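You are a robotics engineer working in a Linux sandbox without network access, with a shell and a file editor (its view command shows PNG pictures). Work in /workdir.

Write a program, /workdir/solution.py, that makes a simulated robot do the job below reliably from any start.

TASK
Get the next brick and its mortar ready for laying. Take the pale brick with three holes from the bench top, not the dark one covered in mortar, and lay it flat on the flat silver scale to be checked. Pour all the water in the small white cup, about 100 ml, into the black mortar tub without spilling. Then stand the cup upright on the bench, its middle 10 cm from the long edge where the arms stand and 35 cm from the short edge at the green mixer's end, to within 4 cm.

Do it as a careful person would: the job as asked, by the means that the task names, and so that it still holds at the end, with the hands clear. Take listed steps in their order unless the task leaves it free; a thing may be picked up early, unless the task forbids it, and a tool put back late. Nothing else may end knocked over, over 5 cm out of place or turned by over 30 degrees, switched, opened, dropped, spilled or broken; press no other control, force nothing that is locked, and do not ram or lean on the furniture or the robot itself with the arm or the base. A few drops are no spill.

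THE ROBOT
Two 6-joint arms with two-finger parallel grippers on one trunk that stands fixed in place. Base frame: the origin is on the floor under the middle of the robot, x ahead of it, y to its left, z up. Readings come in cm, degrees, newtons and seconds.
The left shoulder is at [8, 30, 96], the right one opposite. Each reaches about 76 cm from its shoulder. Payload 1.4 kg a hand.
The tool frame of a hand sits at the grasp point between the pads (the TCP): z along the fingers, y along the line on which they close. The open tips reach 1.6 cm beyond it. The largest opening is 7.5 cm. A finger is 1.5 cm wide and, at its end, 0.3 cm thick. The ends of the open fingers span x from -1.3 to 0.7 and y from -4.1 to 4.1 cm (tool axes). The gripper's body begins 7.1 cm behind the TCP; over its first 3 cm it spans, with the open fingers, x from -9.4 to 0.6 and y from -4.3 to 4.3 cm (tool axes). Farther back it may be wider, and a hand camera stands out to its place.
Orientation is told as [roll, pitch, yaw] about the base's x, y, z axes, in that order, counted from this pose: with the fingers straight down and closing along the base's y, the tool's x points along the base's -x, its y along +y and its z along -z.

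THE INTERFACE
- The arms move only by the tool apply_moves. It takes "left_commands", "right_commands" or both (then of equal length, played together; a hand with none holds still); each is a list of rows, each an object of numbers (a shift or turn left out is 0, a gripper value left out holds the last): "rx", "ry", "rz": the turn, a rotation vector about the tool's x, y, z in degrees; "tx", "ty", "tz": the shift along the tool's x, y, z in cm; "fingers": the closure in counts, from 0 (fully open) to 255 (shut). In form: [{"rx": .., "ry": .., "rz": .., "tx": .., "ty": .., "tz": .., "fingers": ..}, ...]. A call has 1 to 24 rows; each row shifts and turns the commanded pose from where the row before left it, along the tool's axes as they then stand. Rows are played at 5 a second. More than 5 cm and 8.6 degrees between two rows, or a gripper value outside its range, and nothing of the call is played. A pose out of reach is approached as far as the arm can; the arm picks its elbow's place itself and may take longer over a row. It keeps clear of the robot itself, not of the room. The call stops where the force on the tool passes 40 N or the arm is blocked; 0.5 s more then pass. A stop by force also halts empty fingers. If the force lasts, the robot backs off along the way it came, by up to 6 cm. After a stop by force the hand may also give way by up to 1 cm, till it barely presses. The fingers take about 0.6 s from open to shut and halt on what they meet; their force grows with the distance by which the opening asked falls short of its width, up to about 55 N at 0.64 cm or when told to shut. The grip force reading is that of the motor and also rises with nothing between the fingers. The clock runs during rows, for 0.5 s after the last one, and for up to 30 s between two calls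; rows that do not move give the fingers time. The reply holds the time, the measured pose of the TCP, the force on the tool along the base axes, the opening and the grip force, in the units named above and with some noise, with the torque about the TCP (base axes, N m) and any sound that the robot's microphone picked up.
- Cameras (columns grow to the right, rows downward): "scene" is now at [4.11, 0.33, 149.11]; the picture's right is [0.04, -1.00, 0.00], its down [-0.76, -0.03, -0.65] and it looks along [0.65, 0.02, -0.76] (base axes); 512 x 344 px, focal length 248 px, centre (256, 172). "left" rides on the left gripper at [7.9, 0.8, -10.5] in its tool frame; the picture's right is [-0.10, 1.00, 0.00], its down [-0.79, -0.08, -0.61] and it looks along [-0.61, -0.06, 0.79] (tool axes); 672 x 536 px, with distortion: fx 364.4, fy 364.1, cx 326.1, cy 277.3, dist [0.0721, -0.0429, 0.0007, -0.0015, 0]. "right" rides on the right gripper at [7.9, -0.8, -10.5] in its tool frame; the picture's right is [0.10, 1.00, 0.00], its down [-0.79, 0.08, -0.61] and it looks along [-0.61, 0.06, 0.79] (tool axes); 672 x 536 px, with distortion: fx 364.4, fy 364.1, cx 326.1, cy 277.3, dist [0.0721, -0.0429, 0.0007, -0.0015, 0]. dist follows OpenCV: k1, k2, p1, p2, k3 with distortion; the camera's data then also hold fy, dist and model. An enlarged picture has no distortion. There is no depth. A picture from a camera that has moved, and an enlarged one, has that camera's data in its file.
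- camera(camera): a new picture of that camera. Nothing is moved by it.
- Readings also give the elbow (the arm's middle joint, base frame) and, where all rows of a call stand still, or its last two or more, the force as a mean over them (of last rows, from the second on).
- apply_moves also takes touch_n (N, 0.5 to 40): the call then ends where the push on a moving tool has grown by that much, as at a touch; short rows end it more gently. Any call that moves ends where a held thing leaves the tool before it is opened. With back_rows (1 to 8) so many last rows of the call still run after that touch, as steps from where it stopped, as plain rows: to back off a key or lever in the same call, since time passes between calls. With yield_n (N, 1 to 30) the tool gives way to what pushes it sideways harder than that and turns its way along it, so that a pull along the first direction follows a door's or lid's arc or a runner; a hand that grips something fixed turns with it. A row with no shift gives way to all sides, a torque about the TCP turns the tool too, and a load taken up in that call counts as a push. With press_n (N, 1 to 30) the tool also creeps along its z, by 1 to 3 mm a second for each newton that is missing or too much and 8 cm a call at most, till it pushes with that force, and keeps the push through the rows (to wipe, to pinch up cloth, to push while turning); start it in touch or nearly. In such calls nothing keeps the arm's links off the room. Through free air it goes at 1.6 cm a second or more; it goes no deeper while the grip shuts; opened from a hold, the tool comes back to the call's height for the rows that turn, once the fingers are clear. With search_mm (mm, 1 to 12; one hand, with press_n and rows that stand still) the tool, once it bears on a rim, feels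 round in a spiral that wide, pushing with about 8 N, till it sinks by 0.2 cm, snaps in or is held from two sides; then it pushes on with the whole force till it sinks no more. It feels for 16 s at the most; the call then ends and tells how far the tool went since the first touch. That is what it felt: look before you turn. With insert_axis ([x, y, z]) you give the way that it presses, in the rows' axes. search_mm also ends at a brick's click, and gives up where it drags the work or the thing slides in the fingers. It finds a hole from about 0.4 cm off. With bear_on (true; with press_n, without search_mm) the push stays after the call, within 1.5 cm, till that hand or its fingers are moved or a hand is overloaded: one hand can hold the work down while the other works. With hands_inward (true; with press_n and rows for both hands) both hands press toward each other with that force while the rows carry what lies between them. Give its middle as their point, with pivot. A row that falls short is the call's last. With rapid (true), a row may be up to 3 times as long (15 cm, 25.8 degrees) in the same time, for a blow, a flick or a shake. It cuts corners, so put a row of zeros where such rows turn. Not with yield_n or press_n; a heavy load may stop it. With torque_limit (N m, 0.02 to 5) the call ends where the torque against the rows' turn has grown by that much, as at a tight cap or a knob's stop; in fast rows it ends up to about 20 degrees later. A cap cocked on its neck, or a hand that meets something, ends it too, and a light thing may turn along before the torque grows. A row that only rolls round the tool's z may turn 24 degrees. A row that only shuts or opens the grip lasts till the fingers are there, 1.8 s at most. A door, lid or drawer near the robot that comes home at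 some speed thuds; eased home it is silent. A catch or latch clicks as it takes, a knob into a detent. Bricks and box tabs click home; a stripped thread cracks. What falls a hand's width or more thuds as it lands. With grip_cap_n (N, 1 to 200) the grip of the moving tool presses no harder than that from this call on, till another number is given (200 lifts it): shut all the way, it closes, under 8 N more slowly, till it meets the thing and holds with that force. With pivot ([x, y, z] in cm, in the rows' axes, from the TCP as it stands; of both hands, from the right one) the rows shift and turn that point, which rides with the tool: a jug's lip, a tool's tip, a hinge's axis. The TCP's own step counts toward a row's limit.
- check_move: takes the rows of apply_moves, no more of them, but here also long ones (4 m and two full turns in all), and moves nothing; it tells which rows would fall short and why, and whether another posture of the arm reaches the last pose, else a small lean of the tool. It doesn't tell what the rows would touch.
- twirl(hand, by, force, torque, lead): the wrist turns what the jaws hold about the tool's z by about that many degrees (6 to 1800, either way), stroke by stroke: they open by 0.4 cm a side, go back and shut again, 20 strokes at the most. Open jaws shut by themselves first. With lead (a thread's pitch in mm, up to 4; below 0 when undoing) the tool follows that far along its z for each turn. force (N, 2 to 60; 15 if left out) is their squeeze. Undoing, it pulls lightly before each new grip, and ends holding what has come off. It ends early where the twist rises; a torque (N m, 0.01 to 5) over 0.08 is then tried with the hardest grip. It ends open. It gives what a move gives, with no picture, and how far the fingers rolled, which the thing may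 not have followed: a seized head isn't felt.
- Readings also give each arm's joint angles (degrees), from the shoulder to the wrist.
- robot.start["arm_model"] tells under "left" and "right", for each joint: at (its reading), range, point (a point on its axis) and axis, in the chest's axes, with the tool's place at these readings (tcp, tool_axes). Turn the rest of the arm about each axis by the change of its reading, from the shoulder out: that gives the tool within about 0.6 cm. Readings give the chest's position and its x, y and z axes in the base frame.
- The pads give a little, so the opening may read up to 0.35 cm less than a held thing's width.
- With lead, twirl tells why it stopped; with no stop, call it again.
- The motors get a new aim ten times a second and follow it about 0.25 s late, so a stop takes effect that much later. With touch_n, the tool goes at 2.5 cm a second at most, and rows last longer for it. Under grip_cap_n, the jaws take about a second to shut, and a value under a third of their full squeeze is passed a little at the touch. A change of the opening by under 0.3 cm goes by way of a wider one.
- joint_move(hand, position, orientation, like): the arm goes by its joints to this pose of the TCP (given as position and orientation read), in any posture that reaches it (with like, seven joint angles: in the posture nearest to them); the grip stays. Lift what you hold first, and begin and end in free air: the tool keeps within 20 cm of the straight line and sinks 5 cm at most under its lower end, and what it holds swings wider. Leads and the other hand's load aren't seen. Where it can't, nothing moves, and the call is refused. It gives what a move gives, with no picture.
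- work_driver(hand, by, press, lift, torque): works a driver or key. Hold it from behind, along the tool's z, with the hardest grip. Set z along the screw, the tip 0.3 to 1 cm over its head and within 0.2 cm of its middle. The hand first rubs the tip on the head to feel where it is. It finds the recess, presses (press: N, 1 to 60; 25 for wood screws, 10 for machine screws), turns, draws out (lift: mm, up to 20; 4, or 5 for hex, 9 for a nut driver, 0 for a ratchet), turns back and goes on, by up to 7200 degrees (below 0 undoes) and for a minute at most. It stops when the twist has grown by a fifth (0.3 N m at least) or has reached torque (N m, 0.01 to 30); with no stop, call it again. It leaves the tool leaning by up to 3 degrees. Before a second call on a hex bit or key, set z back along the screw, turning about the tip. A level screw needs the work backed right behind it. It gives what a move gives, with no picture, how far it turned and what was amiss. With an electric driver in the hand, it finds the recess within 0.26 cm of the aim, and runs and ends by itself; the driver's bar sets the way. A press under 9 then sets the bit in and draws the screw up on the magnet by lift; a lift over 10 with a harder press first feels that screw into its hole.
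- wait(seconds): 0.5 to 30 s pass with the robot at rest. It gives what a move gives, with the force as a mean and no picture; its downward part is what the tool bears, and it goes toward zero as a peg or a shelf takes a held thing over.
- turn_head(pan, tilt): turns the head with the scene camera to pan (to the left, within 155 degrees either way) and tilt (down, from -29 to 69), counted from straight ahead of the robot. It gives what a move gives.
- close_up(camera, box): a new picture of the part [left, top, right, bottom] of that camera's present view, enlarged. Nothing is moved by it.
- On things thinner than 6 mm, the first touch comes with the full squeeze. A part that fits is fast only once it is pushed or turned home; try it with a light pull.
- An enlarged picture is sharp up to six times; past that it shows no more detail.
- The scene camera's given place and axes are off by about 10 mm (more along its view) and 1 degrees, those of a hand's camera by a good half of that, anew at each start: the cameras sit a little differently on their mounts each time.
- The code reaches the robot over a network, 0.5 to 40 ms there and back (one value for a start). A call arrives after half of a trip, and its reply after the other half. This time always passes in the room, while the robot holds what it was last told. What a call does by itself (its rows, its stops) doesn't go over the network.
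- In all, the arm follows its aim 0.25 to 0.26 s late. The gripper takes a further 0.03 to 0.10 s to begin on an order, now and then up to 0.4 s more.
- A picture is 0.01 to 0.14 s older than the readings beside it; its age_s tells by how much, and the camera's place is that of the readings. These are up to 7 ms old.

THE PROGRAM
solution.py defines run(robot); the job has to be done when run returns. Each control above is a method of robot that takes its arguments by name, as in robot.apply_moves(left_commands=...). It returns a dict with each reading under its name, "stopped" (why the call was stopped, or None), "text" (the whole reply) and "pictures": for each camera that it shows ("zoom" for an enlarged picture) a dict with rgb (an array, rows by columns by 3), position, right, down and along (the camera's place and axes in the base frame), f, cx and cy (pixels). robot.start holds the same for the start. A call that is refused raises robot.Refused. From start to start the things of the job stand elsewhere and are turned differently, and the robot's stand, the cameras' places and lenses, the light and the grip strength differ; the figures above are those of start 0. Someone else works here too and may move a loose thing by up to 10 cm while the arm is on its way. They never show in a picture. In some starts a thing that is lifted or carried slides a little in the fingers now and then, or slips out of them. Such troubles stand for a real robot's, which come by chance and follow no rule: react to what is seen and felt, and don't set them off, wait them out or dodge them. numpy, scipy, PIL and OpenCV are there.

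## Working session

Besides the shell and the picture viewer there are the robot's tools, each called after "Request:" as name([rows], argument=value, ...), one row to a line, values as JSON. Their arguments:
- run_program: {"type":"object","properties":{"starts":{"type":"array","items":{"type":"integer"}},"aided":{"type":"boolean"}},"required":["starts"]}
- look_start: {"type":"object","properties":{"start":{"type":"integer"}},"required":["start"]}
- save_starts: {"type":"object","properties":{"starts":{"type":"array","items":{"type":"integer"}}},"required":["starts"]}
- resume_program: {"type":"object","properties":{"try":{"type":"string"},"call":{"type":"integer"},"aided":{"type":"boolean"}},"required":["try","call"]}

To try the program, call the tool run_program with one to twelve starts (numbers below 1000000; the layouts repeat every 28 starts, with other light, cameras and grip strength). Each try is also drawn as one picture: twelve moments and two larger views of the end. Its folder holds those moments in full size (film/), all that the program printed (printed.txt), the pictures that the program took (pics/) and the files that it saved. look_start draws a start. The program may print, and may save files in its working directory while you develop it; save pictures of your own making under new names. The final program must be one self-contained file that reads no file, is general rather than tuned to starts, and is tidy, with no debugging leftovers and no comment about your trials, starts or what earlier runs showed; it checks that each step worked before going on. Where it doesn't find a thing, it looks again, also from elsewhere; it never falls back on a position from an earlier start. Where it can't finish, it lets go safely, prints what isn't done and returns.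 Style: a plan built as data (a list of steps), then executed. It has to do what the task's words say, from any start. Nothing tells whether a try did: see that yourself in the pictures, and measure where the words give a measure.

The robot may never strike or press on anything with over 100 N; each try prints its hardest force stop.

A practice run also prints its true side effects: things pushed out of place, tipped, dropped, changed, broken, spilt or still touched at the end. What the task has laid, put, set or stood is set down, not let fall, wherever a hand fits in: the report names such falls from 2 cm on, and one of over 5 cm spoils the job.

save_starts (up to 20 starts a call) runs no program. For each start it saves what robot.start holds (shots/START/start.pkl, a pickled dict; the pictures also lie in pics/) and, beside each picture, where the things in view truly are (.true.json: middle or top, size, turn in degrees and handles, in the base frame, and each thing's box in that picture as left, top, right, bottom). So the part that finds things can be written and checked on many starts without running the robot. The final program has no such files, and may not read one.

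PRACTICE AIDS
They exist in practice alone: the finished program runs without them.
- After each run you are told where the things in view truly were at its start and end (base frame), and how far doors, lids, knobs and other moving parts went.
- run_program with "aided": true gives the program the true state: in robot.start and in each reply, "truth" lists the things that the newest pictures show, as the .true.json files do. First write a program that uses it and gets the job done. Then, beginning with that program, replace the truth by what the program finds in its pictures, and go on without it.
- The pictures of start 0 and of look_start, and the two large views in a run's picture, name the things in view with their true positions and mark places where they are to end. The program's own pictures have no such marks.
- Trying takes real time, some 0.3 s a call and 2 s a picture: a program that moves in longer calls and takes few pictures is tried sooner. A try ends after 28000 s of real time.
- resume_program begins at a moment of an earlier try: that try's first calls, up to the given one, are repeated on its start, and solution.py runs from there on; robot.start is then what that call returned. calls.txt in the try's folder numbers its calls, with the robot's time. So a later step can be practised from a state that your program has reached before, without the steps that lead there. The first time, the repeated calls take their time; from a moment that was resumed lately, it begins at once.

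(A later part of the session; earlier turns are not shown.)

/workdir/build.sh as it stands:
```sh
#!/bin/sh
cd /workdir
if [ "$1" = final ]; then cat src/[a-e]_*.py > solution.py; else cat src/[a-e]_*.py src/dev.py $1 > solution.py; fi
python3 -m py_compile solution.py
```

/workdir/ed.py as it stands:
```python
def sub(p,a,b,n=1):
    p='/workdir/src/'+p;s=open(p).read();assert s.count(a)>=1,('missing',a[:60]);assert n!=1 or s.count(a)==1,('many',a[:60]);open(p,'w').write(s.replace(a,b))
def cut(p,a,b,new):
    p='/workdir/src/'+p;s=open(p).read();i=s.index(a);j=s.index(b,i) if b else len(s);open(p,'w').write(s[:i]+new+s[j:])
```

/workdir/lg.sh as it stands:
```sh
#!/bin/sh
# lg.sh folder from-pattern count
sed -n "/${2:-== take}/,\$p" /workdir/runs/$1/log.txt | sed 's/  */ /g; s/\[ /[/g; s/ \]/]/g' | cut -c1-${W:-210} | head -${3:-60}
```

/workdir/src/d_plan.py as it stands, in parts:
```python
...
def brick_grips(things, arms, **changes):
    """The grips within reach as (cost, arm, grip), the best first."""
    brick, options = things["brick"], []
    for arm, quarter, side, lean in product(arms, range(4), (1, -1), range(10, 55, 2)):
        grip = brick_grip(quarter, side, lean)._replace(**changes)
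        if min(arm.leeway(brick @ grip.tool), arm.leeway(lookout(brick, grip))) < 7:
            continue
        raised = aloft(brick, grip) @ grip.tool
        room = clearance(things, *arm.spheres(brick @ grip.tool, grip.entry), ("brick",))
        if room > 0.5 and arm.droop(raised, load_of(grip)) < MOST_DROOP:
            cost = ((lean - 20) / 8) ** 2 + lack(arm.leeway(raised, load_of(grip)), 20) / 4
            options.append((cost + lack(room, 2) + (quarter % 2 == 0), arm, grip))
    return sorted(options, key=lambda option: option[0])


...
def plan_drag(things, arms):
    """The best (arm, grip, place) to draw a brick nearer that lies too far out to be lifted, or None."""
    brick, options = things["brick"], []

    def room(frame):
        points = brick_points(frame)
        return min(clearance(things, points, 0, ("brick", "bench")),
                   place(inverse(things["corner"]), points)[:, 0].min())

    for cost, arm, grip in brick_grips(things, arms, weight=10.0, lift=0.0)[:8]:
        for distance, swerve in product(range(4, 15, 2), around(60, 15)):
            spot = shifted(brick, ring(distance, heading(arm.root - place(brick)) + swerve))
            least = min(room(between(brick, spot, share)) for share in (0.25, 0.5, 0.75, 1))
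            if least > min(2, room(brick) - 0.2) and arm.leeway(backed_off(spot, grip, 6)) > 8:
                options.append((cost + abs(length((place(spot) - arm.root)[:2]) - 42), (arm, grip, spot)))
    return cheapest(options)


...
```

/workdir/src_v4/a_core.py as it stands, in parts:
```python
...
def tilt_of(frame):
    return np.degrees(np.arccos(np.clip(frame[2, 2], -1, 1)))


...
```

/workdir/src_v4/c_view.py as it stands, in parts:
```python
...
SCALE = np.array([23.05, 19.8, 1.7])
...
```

Request:
run_program(starts=[3,2,4], aided=true)

```text
start 3: the program ran to its end; ended at 82 s after 61 calls; force stops 0; side effects: none; picture: runs/050_start3/film.png
truly, at the start (base frame, cm): chipped brick middle [52.4, -35.2, 90.8], turned 49.0 degrees; kitchen scale middle [56.0, -13.6, 88.9], turned -90.0 degrees; dosing cup middle [40.4, 8.4, 92.3], turned -89.0 degrees; mortar tub middle [60.0, 6.4, 92.8], turned -90.0 degrees; bench front strip top [50.5, -33.0, 88.0], turned -90.0 degrees; gauging trowel middle [48.0, -85.5, 90.8], turned -90.0 degrees; kitchen scale tare button middle [47.3, -20.1, 89.9], slid to -0.0 (shut 0.0, open 0.2); belt start button middle [70.4, -65.6, 94.3], slid to -0.0 (shut 0.0, open 0.4); top tool chest drawer middle [55.2, 6.5, 64.6], slid to 0.0 (shut 0.0, open 37.5); belt stop button middle [70.4, -72.2, 94.3], slid to -0.0 (shut 0.0, open 0.4)
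truly, at the end (base frame, cm): chipped brick middle [51.2, -36.0, 90.8], turned 50.0 degrees; kitchen scale middle [56.0, -13.6, 88.9], turned -90.0 degrees; dosing cup middle [40.4, 8.4, 92.3], turned -89.0 degrees; mortar tub middle [60.0, 6.4, 92.8], turned -90.0 degrees; bench front strip top [50.5, -33.0, 88.0], turned -90.0 degrees; gauging trowel middle [48.0, -85.5, 90.8], turned -90.0 degrees
truly, parts that move: kitchen scale tare button slides from 0 (shut) to 2 (open) mm: -0 at the start, -0 to -0 on the way, -0 at the end; belt start button slides from 0 (shut) to 4 (open) mm: -0 at the start, -0 to -0 on the way, -0 at the end; top tool chest drawer slides from 0 (shut) to 375 (open) mm: 0 at the start, 0 to 0 on the way, 0 at the end; belt stop button slides from 0 (shut) to 4 (open) mm: -0 at the start, -0 to -0 on the way, -0 at the end; mixer switch turns from -60 (shut) to 60 (open) degrees: -60 at the start, -60 to -60 on the way, -60 at the end; belt direction switch turns from -35 (shut) to 35 (open) degrees: -35 at the start, -35 to -35 on the way, -35 at the end; belt speed switch turns from -35 (shut) to 35 (open) degrees: -35 at the start, -35 to -35 on the way, -35 at the end; emergency stop slides from 0 (shut) to 7 (open) mm: 0 at the start, 0 to 0 on the way, 0 at the end
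lay the pale brick flat on the scale: no arm can get the brick from where it lies
lay the pale brick flat on the scale: no arm can get the brick from where it lies
lay the pale brick flat on the scale: no arm can get the brick from where it lies
lay the pale brick flat on the scale: no arm can get the brick from where it lies
lay the pale brick flat on the scale: no arm can get the brick from where it lies
lay the pale brick flat on the scale: no arm can get the brick from where it lies
lay the pale brick flat on the scale: no arm can get the brick from where it lies
Not done: lay the pale brick flat on the scale

start 2: the program ran to its end; ended at 399 s after 298 calls; force stops 0; side effects: none; picture: runs/050_start2/film.png
truly, at the start (base frame, cm): chipped brick middle [46.2, -54.2, 90.8], turned 72.0 degrees; kitchen scale middle [56.0, -30.4, 88.9], turned -90.0 degrees; dosing cup middle [42.5, -9.5, 92.3], turned -38.0 degrees; mortar tub middle [60.0, -10.4, 92.8], turned -90.0 degrees; bench front strip top [50.5, -33.0, 88.0], turned -90.0 degrees; gauging trowel middle [48.0, -85.5, 90.8], turned -90.0 degrees; top tool chest drawer middle [55.2, 6.5, 64.6], slid to 0.0 (shut 0.0, open 37.5)
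truly, at the end (base frame, cm): chipped brick middle [56.1, -30.1, 92.6], turned 89.0 degrees; kitchen scale middle [56.2, -30.3, 88.9], turned -90.0 degrees; dosing cup middle [42.5, -9.5, 92.3], turned -38.0 degrees; mortar tub middle [60.0, -10.4, 92.8], turned -90.0 degrees; bench front strip top [50.5, -33.0, 88.0], turned -90.0 degrees; gauging trowel middle [48.0, -85.5, 90.8], turned -90.0 degrees; kitchen scale tare button middle [47.5, -36.7, 89.9], slid to -0.0 (shut 0.0, open 0.2)
truly, parts that move: top tool chest drawer slides from 0 (shut) to 375 (open) mm: 0 at the start, 0 to 0 on the way, 0 at the end; mixer switch turns from -60 (shut) to 60 (open) degrees: -60 at the start, -60 to -60 on the way, -60 at the end; kitchen scale tare button slides from 0 (shut) to 2 (open) mm: -0 at the start, -0 to 0.1 on the way, -0 at the end; belt start button slides from 0 (shut) to 4 (open) mm: -0 at the start, -0 to -0 on the way, -0 at the end; belt stop button slides from 0 (shut) to 4 (open) mm: -0 at the start, -0 to -0 on the way, -0 at the end; belt direction switch turns from -35 (shut) to 35 (open) degrees: -35 at the start, -35 to -35 on the way, -35 at the end; belt speed switch turns from -35 (shut) to 35 (open) degrees: -35 at the start, -35 to -35 on the way, -35 at the end; emergency stop slides from 0 (shut) to 7 (open) mm: 0 at the start, 0 to 0 on the way, 0 at the end
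lay the pale brick flat on the scale: the brick is no longer where it was seen
lay the pale brick flat on the scale: the brick does not follow the arm
lay the pale brick flat on the scale: the brick does not follow the arm
All done.

start 4: the program ran to its end; ended at 137 s after 98 calls; force stops 0; side effects: none; picture: runs/050_start4/film.png
truly, at the start (base frame, cm): chipped brick middle [56.0, -41.0, 90.8], turned 123.0 degrees; kitchen scale middle [56.0, -15.2, 88.9], turned -90.0 degrees; dosing cup middle [45.5, 12.7, 92.3], turned 94.0 degrees; mortar tub middle [60.0, 4.8, 92.8], turned -90.0 degrees; bench front strip top [50.5, -28.0, 88.0], turned -90.0 degrees; gauging trowel middle [48.0, -80.5, 90.8], turned -90.0 degrees; top tool chest drawer middle [55.2, 11.5, 64.6], slid to 0.0 (shut 0.0, open 37.5); belt start button middle [70.4, -60.6, 94.3], slid to -0.0 (shut 0.0, open 0.4); belt stop button middle [70.4, -67.2, 94.3], slid to -0.0 (shut 0.0, open 0.4)
truly, at the end (base frame, cm): chipped brick middle [55.7, -15.0, 92.6], turned 91.0 degrees; kitchen scale middle [56.0, -15.2, 88.9], turned -90.0 degrees; dosing cup middle [45.5, 12.7, 92.3], turned 94.0 degrees; mortar tub middle [60.0, 4.8, 92.8], turned -90.0 degrees; bench front strip top [50.5, -28.0, 88.0], turned -90.0 degrees; gauging trowel middle [48.0, -80.5, 90.8], turned -90.0 degrees
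truly, parts that move: top tool chest drawer slides from 0 (shut) to 375 (open) mm: 0 at the start, 0 to 0 on the way, 0 at the end; belt start button slides from 0 (shut) to 4 (open) mm: -0 at the start, -0 to -0 on the way, -0 at the end; belt stop button slides from 0 (shut) to 4 (open) mm: -0 at the start, -0 to -0 on the way, -0 at the end; mixer switch turns from -60 (shut) to 60 (open) degrees: -60 at the start, -60 to -60 on the way, -60 at the end; kitchen scale tare button slides from 0 (shut) to 2 (open) mm: -0 at the start, -0 to -0 on the way, -0 at the end; belt direction switch turns from -35 (shut) to 35 (open) degrees: -35 at the start, -35 to -35 on the way, -35 at the end; belt speed switch turns from -35 (shut) to 35 (open) degrees: -35 at the start, -35 to -35 on the way, -35 at the end; emergency stop slides from 0 (shut) to 7 (open) mm: 0 at the start, 0 to 0 on the way, 0 at the end
All done.
```

```bash
cd /workdir && W=200 ./lg.sh 050_start3 "== take" 70 | grep -v "^ mv" | head -70
```

```text
== take brick right w2.1 [-2.65 0.2 5.1] lean 28.0 roll 0.0 [52.27 -35.3 88.] yaw 48.7 up [0. 0.]
 find h fingers 0.80 [50.15 -36.55 101.43] yaw 138.6 up [20.7 -17.9]
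 find h brick 0.70 [53.85 -35.5 89.06] yaw 48.2 up [-6.1 1.2]
 zero [-0.31 2.44 -2.51 4.21 0.66 0.8] [-0.74 -0.02 -0.87]
 find h brick 0.69 [52.22 -35.38 88.07] yaw 48.9 up [-1.9 0.3]
 track [-2.63 0.72 7.75] lean 27.1 roll -0.4 [-0.19 1.58 -0.72 2.7 0.6 0.66]
 find h brick 0.73 [52.02 -35.55 87.82] yaw 48.8 up [-2.5 0.3]
 track [-2.45 0.31 5.06] lean 28.3 roll -0.1 [0.25 1.23 -0.19 2.04 0.32 0.44]
 TRUE brick [52.4, -35.2, 90.8] yaw 49.0 tilt 0 z [88.0, 93.7] est [52.03 -35.28 87.74] yaw 48.9 up [-2.8 1.]
 held brick [-2.69 0.31 4.99] lean 28.4 roll -0.6 t 49.4 at [52.14 -35.25 87.88] [52]
 TRUE brick [52.5, -35.2, 91.1] yaw 49.0 tilt 2 z [88.0, 94.2] est [52.27 -35.13 88.38] yaw 48.5 up [-1.3 -0.4]
 held brick [-2.68 0.31 4.99] lean 28.2 roll -0.6 t 51.8 at [52.27 -35.14 88.38] [50]
 TRUE brick [51.2, -36.0, 90.9] yaw 50.0 tilt 0 z [88.0, 93.8] est [51.05 -36.28 88.33] yaw 50.3 up [-3. -0.1]
== release True [51.05 -36.28 88.33] yaw 50.3 up [-3. -0.1]
 TRUE brick [51.2, -36.0, 90.9] yaw 50.0 tilt 0 z [88.0, 93.8] est [50.98 -36.15 87.99] yaw 50.5 up [-2.7 -0.1]
 TRUE brick [51.2, -36.0, 90.9] yaw 50.0 tilt 0 z [88.0, 93.8] est [51. -36.13 87.99] yaw 50.5 up [-2.7 -0.1]
 jump r 66.9 p [21.89 -59.35 103.29] dq [0.1 -0.2 -0.1 0.1 -0.2 -0.] F [0.9, 0.8, 0.5] gap 7.49 lee 15 
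 stays 0.69 seen 1.00
 find H brick 0.84 [51.22 -36.2 87.89] yaw 50.3 up [0. 0.]
 glance brick True [51.12 -36.12 88.] yaw 50.3 up [0. 0.]
 stays 0.95 seen 1.00
 glance scale True [55.89 -13.72 88.] yaw 0.0 up [0. 0.]
## lay the pale brick flat on the scale: no arm can get the brick from where it lies
 stays 0.83 seen 1.00
 glance brick True [51.12 -36.12 88.] yaw 50.3 up [0. 0.]
 stays 0.95 seen 1.00
 glance scale True [55.89 -13.72 88.] yaw 0.1 up [0. 0.]
## lay the pale brick flat on the scale: no arm can get the brick from where it lies
 stays 0.82 seen 1.00
 glance brick True [51.12 -36.12 88.] yaw 50.3 up [0. 0.]
 stays 0.95 seen 1.00
 glance scale True [55.89 -13.72 88.] yaw 0.1 up [0. 0.]
## lay the pale brick flat on the scale: no arm can get the brick from where it lies
 stays 0.83 seen 1.00
 glance brick True [51.12 -36.13 88.] yaw 50.3 up [0. 0.]
 stays 0.95 seen 1.00
 glance scale True [55.88 -13.72 88.] yaw 0.1 up [0. 0.]
## lay the pale brick flat on the scale: no arm can get the brick from where it lies
 stays 0.83 seen 1.00
 glance brick True [51.12 -36.12 88.] yaw 50.3 up [0. 0.]
 stays 0.95 seen 1.00
 glance scale True [55.89 -13.72 88.] yaw 0.1 up [0. 0.]
## lay the pale brick flat on the scale: no arm can get the brick from where it lies
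 stays 0.83 seen 1.00
 glance brick True [51.12 -36.13 88.] yaw 50.3 up [0. 0.]
 stays 0.95 seen 1.00
 glance scale True [55.89 -13.72 88.] yaw 0.1 up [0. 0.]
## lay the pale brick flat on the scale: no arm can get the brick from where it lies
 stays 0.83 seen 1.00
 glance brick True [51.12 -36.12 88.] yaw 50.3 up [0. 0.]
 stays 0.95 seen 1.00
 glance scale True [55.89 -13.72 88.] yaw 0.0 up [0. 0.]
## lay the pale brick flat on the scale: no arm can get the brick from where it lies
 stays 0.83 seen 1.00
 glance brick True [51.12 -36.12 88.] yaw 50.3 up [0. 0.]
 stays 0.95 seen 1.00
```

```bash
cd /workdir && W=190 ./lg.sh 050_start2 "== take" 900 | grep -E "==|##|!!|glance|SLID" | head -80
```

```text
== take brick right w2.1 [2.65 0.17 5.1] lean 30.0 roll 0.0 [46.23 -54.19 88.] yaw 72.1 up [0. 0.]
 glance tub True [60.01 -10.43 88.] yaw 0.0 up [0. 0.]
 glance scale True [56.01 -30.46 88.] yaw -0.1 up [0. 0.]
 glance scale True [55.99 -30.45 88.] yaw -0.1 up [0. 0.]
== put [58.01 -42.96 89.7] yaw 90.0 up [0. 0.]
== release True [58.22 -42.96 90.41] yaw 90.1 up [-0. -0.1]
 glance brick True [58.28 -42.97 89.37] yaw 88.8 up [-0.7 -7.9]
 glance scale True [56. -30.46 88.] yaw -0.1 up [0. 0.]
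== take brick right w2.1 [2.65 0.11 5.1] lean 34.0 roll 0.0 [58.28 -42.97 89.37] yaw 88.8 up [-0.7 -7.9]
## lay the pale brick flat on the scale: the brick is no longer where it was seen
== release False [56.26 -44.2 96.84] yaw 88.2 up [-1.1 -7.6]
 glance brick True [58.57 -49.38 88.88] yaw 89.8 up [-0.1 -5.2]
 glance scale True [55.99 -30.45 88.] yaw -0.1 up [0. 0.]
== take brick right w2.1 [2.65 0.08 5.1] lean 36.0 roll 0.0 [58.57 -49.38 88.88] yaw 89.8 up [-0.1 -5.2]
## lay the pale brick flat on the scale: the brick does not follow the arm
== put [58.57 -49.38 88.88] yaw 89.7 up [0. 0.]
== put [58.57 -49.38 88.88] yaw 89.7 up [0. 0.]
== put [58.57 -49.38 88.88] yaw 89.7 up [0. 0.]
== release True [59.14 -49.36 89.44] yaw 89.5 up [-3.7 -0.3]
 glance brick True [58.17 -49.1 88.81] yaw 84.3 up [-0.5 -4.8]
 glance scale True [56.08 -30.38 88.] yaw -0.0 up [0. 0.]
== take brick right w2.1 [2.65 0.08 5.1] lean 36.0 roll 0.0 [58.17 -49.1 88.81] yaw 84.3 up [-0.5 -4.8]
## lay the pale brick flat on the scale: the brick does not follow the arm
== put [58.17 -49.12 88.82] yaw 84.4 up [0. 0.]
== put [58.17 -49.12 88.82] yaw 84.4 up [0. 0.]
== put [58.17 -49.12 88.82] yaw 84.4 up [0. 0.]
== release True [58.8 -49.04 89.49] yaw 84.4 up [-3.9 0.1]
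 glance brick True [57.55 -48.76 88.9] yaw 78.6 up [-0.2 -5.1]
 glance scale True [56.16 -30.3 88.] yaw 0.0 up [0. 0.]
== take brick right w2.1 [2.65 0.11 5.1] lean 34.0 roll 0.0 [57.55 -48.76 88.9] yaw 78.6 up [-0.2 -5.1]
 SLID brick [2.66 0.07 5.46] lean 34.6 roll -0.4 t 316.6 at [57.55 -48.73 88.91] [62]
 SLID brick [2.76 0.11 5.27] lean 39.2 roll -7.8 t 324.9 at [57.74 -48.84 89.06] [61]
== release True [50.9 -47.71 90.17] yaw 79.0 up [-11.9 -3.1]
 glance brick True [50.38 -47.31 88.96] yaw 75.6 up [-0.4 -5.4]
 glance scale True [56.21 -30.37 88.] yaw -0.6 up [0. 0.]
== take brick right w2.1 [2.65 0.2 5.1] lean 28.0 roll 0.0 [50.38 -47.31 88.96] yaw 75.6 up [-0.4 -5.4]
 glance tub True [60.02 -10.42 88.] yaw 0.0 up [0. 0.]
 glance scale True [56.22 -30.37 88.] yaw -0.6 up [0. 0.]
 glance scale True [56.23 -30.35 88.] yaw -0.6 up [0. 0.]
== put [56.22 -30.37 89.7] yaw 89.4 up [0. 0.]
== release True [56.34 -30.29 90.24] yaw 89.2 up [-0.5 -0.1]
 glance brick True [56.18 -30.22 89.7] yaw 89.5 up [0. 0.]
 glance scale True [56.24 -30.35 88.] yaw -0.6 up [0. 0.]
## All done.
```

```bash
cd /workdir && W=200 ./lg.sh 050_start2 "glance brick True .58.28" 62
```

```text
(no output)
```

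```bash
cd /workdir && W=190 ./lg.sh 050_start4 "== take" 900 | grep -E "==|##|!!|glance|SLID" | head -30
```

```text
== take brick right w2.1 [2.65 0.11 5.1] lean 34.0 roll 0.0 [55.9 -40.88 88.] yaw 123.1 up [0. 0.]
 glance tub True [59.9 4.93 88.] yaw 0.0 up [0. 0.]
 glance scale True [55.93 -15.1 88.] yaw 0.0 up [0. 0.]
 glance scale True [55.91 -15.12 88.] yaw -0.1 up [0. 0.]
== put [57.93 -27.6 89.7] yaw 90.0 up [0. 0.]
== release True [58.14 -27.65 90.4] yaw 89.8 up [-0.1 0.1]
 glance brick True [58.18 -27.39 89.35] yaw 88.2 up [-0.8 -7.8]
 glance scale True [55.93 -15.11 88.] yaw -0.0 up [0. 0.]
== take brick right w2.1 [-2.65 0.17 5.1] lean 30.0 roll 0.0 [58.18 -27.39 89.35] yaw 88.2 up [-0.8 -7.8]
 glance tub True [59.89 4.93 88.] yaw 0.0 up [0. 0.]
 glance scale True [55.94 -15.11 88.] yaw -0.0 up [0. 0.]
 glance scale True [55.91 -15.07 88.] yaw 0.1 up [0. 0.]
== put [55.94 -15.11 89.7] yaw 90.0 up [0. 0.]
== release True [56.11 -15.1 90.29] yaw 89.8 up [-0.8 -0.2]
 glance brick True [55.68 -14.87 89.7] yaw 90.6 up [0. 0.]
 glance scale True [55.92 -15.07 88.] yaw 0.2 up [0. 0.]
## All done.
```

```bash
cd /workdir && W=2000 ./lg.sh 050_start2 "== take" 2000 > /tmp/l.txt; n=$(grep -n "glance brick True \[58.28" /tmp/l.txt | head -1 | cut -d: -f1); sed -n "$((n-6)),$((n+62))p" /tmp/l.txt | cut -c1-175
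```

```text
 mv r 82.3 p [47.23 -38.65 101.7] dq [-0.3 1.1 -1. 0.8 0.6 0.3] F [5.5, -2.3, 2.1] gap 4.31 lee 37 
 mv r 85.1 p [22.2 -59.88 103.58] dq [0.7 0.5 0.3 -0.1 -0.5 -0.3] F [1.6, -1.4, -1.1] gap 7.5 lee 16 
 jump r 85.8 p [21.79 -59.85 103.67] dq [-0. 0.4 0.1 -0.4 0.2 -0.4] F [3.3, -5.1, 3.5] gap 7.5 lee 15 
 stays 0.40 seen 1.00
 find H brick 0.64 [59.56 -44.95 87.87] yaw 79.8 up [0. 0.]
 find H brick 0.87 [58.62 -43.21 89.] yaw 88.8 up [-0.8 -7.9]
 glance brick True [58.28 -42.97 89.37] yaw 88.8 up [-0.7 -7.9]
 stays 0.86 seen 0.86
 glance scale True [56. -30.46 88.] yaw -0.1 up [0. 0.]
== take brick right w2.1 [2.65 0.11 5.1] lean 34.0 roll 0.0 [58.28 -42.97 89.37] yaw 88.8 up [-0.7 -7.9]
 mv r 96.8 p [56.14 -42.24 102.25] dq [-0.2 -0.6 0.4 -0.3 -0.4 -0.3] F [-10.8, 4.1, -5.3] gap 7.5 lee 11 
 find h brick 0.45 [58.06 -42.29 89.72] yaw 91.1 up [0.5 -7.6]
 zero [0.89 -0.22 0.25 0.76 -1.63 2.24] [-0.26 0.28 -0.19]
## lay the pale brick flat on the scale: the brick is no longer where it was seen
== release False [56.26 -44.2 96.84] yaw 88.2 up [-1.1 -7.6]
 mv r 99.8 p [46.79 -39.98 102.] dq [-0.2 0.5 -0.3 0.4 0.6 0.5] F [7.0, -1.8, 3.1] gap 7.5 lee 36 
 mv r 102.5 p [22.08 -60.17 103.55] dq [0.1 0.7 0.2 -0.4 -0. -0.] F [2.6, -2.0, 0.1] gap 7.5 lee 16 
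 jump r 103.3 p [21.8 -59.94 103.61] dq [-0. 0.7 -0. -0.4 0. -0.3] F [0.4, -2.3, 1.2] gap 7.5 lee 15 
 stays 0.13 seen 1.00
 find H brick 0.70 [59.65 -50.86 87.72] yaw 84.3 up [0. 0.]
 find H brick 0.86 [58.7 -49.48 88.73] yaw 89.9 up [-0.1 -5.3]
 glance brick True [58.57 -49.38 88.88] yaw 89.8 up [-0.1 -5.2]
 stays 0.86 seen 0.88
 glance scale True [55.99 -30.45 88.] yaw -0.1 up [0. 0.]
== take brick right w2.1 [2.65 0.08 5.1] lean 36.0 roll 0.0 [58.57 -49.38 88.88] yaw 89.8 up [-0.1 -5.2]
 mv r 113.5 p [56.16 -48.11 101.76] dq [-0.2 -1.3 1.5 -0.9 -0.6 -0.4] F [-7.5, 2.4, -2.9] gap 7.5 lee 9 
 find h brick 0.75 [58.45 -48.83 89.02] yaw 90.3 up [-0.1 -6.5]
 zero [1. -0.03 0.2 0.32 -2.82 2.22] [-0.08 0.01 -0.32]
 mv r 117.1 p [57.45 -47.7 96.91] dq [-0.1 0.5 -0.3 0.5 -0.5 0.2] F [6.2, -2.8, 2.2] gap 4.31 lee 16 
 find h brick 0.72 [58.56 -49.39 88.95] yaw 89.8 up [-0.5 -5.6]
 track [2.45 1.05 7.77] lean 35.1 roll -0.3 [0.91 0.12 0.09 0.37 -2.6 2.18]
 mv r 119.1 p [57.99 -47.5 95.59] dq [-0.2 0.7 -0.8 1.1 -0.4 0.5] F [-2.7, 1.1, -0.7] gap 4.31 lee 19 
 mv r 120.6 p [58.42 -47.4 94.99] dq [-0.3 0.3 -1. 1. -0.2 0.5] F [2.4, -1.7, 2.1] gap 4.31 lee 20 
 mv r 122.2 p [58.47 -47.18 94.04] dq [-0.4 -0.4 0.4 -0.1 0. 0.5] F [5.4, -3.4, 5.6] gap 4.31 lee 20 
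 find h brick 0.69 [58.64 -49.43 88.81] yaw 89.9 up [-0.6 -5.9]
 track [2.77 0.12 4.97] lean 36.4 roll 0.0 [0.86 -0.07 0.26 0.37 -2.51 1.92]
 mv r 125.0 p [58.42 -47.24 94.12] dq [-0.3 -0.3 0.2 0. -0.4 0.3] F [0.7, -0.8, 0.7] gap 2.2 lee 20 
 TRUE brick [58.5, -49.6, 91.8] yaw 90.0 tilt 6 z [88.0, 95.5] est [58.54 -49.36 88.77] yaw 89.3 up [-0.9 -5.9]
 held brick [2.68 0.11 4.96] lean 36.4 roll -0.1 t 125.0 at [58.55 -49.38 88.9] [61]
 mv r 127.5 p [58.32 -47.11 94.69] dq [-1.3 2.6 1.6 7.4 2.5 -3.] F [5.7, -6.3, -0.9] gap 2.2 lee 23 
 TRUE brick [58.2, -49.6, 92.3] yaw 88.0 tilt 3 z [88.9, 95.6] est [58.51 -49.57 89.62] yaw 88.0 up [-1.9 -2.6]
 held brick [2.68 0.12 4.96] lean 36.5 roll -0.3 t 127.5 at [58.51 -49.55 89.62] [61]
 mv r 129.6 p [58.47 -46.85 94.81] dq [-1.7 1.2 0.4 8.3 3.8 -3.6] F [-2.5, -1.9, 1.7] gap 2.2 lee 23 
 TRUE brick [58.4, -49.3, 92.6] yaw 90.0 tilt 1 z [89.7, 95.6] est [58.7 -49.49 89.84] yaw 89.4 up [-1.6 -0.4]
 held brick [2.68 0.12 4.96] lean 36.5 roll -0.3 t 129.6 at [58.7 -49.49 89.84] [61]
 mv r 131.6 p [58.49 -46.77 94.82] dq [-1.9 -0.5 -0.3 8.6 4.3 -3.9] F [7.0, -7.5, 8.5] gap 2.2 lee 24 
 TRUE brick [58.4, -49.3, 92.7] yaw 90.0 tilt 1 z [89.8, 95.6] est [58.72 -49.46 89.87] yaw 89.3 up [-1.7 0.2]
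 held brick [2.67 0.11 4.95] lean 36.5 roll -0.5 t 131.6 at [58.72 -49.44 89.87] [61]
 mv r 133.6 p [58.48 -46.76 94.71] dq [-2.1 -2.5 -0.3 8.3 4.7 -4.1] F [-1.4, -5.7, 11.0] gap 2.2 lee 24 
 TRUE brick [58.4, -49.3, 92.7] yaw 90.0 tilt 1 z [89.8, 95.7] est [58.73 -49.45 89.77] yaw 89.4 up [-1.8 0.2]
 held brick [2.67 0.11 4.95] lean 36.5 roll -0.5 t 133.6 at [58.73 -49.44 89.77] [61]
 mv r 135.6 p [58.52 -46.75 94.58] dq [-2.1 -4.1 -0.7 8.2 5. -4.2] F [-12.2, -1.6, 9.9] gap 2.2 lee 24 
 TRUE brick [58.5, -49.3, 92.7] yaw 90.0 tilt 1 z [89.8, 95.6] est [58.74 -49.45 89.65] yaw 89.5 up [-1.6 0.3]
 held brick [2.68 0.11 4.96] lean 36.7 roll -0.9 t 135.6 at [58.73 -49.43 89.62] [61]
## lay the pale brick flat on the scale: the brick does not follow the arm
 held brick [2.68 0.12 4.96] lean 36.7 roll -0.9 t 135.6 at [58.73 -49.43 89.62] [60]
 mv r 138.6 p [58.52 -46.78 94.95] dq [-0.5 2.1 1.8 7.8 1.4 -1.8] F [1.0, -3.0, -4.0] gap 2.2 lee 23 
 held brick [2.68 0.12 4.96] lean 36.7 roll -0.9 t 138.6 at [58.74 -49.39 89.96] [60]
== put [58.57 -49.38 88.88] yaw 89.7 up [0. 0.]
 mv r 140.3 p [58.53 -46.82 94.81] dq [-0.9 0.8 0.3 8.7 2.5 -2.7] F [-1.9, -2.1, 0.8] gap 2.2 lee 24 
 held brick [2.68 0.12 4.96] lean 36.7 roll -0.9 t 140.3 at [58.75 -49.43 89.82] [60]
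 mv r 142.5 p [58.5 -46.8 94.71] dq [-1.4 -0.7 -0.4 8.9 3.7 -3.6] F [-0.9, -3.2, 6.5] gap 2.2 lee 24 
 held brick [2.68 0.12 4.96] lean 36.7 roll -0.9 t 142.5 at [58.74 -49.42 89.72] [60]
 mv r 144.4 p [58.51 -46.81 94.62] dq [-1.8 -2.3 -0.9 8.9 4.9 -4.4] F [-4.3, -2.1, 9.9] gap 2.2 lee 25 
 held brick [2.68 0.12 4.96] lean 36.7 roll -1.0 t 144.4 at [58.75 -49.43 89.64] [60]
 mv r 146.4 p [58.58 -46.76 94.57] dq [-2.1 -3.7 -1.5 8.9 5.7 -5.] F [-4.1, -4.7, 14.8] gap 2.2 lee 25 
 held brick [2.68 0.11 4.96] lean 36.8 roll -1.0 t 146.4 at [58.81 -49.41 89.59] [60]
 mv r 148.3 p [58.62 -46.75 94.44] dq [-2.3 -4.9 -2.1 8.9 6.5 -5.4] F [-3.6, -4.2, 17.3] gap 2.2 lee 26 
 held brick [2.69 0.12 4.97] lean 36.8 roll -1.2 t 148.3 at [58.86 -49.4 89.46] [60]
```

```bash
cd /workdir && python3 - <<'E'
from ed import *
sub('src/d_plan.py','''    brick, options = things["brick"], []

    def room(frame):''','''    brick, options = things["brick"], []
    lift = SCALE[2] if tilt_of(brick) > 2.5 else 0.0

    def room(frame):''')
sub('src/d_plan.py','weight=10.0, lift=0.0)[:8]','weight=10.0, lift=lift)[:8]')
E
./build.sh
```

```text
Traceback (most recent call last):
  File "<stdin>", line 2, in <module>
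  File "/workdir/ed.py", line 2, in sub
    p='/workdir/src/'+p;s=open(p).read();assert s.count(a)>=1,('missing',a[:60]);assert n!=1 or s.count(a)==1,('many',a[:60]);open(p,'w').write(s.replace(a,b))
                          ~~~~^^^
FileNotFoundError: [Errno 2] No such file or directory: '/workdir/src/src/d_plan.py'
```

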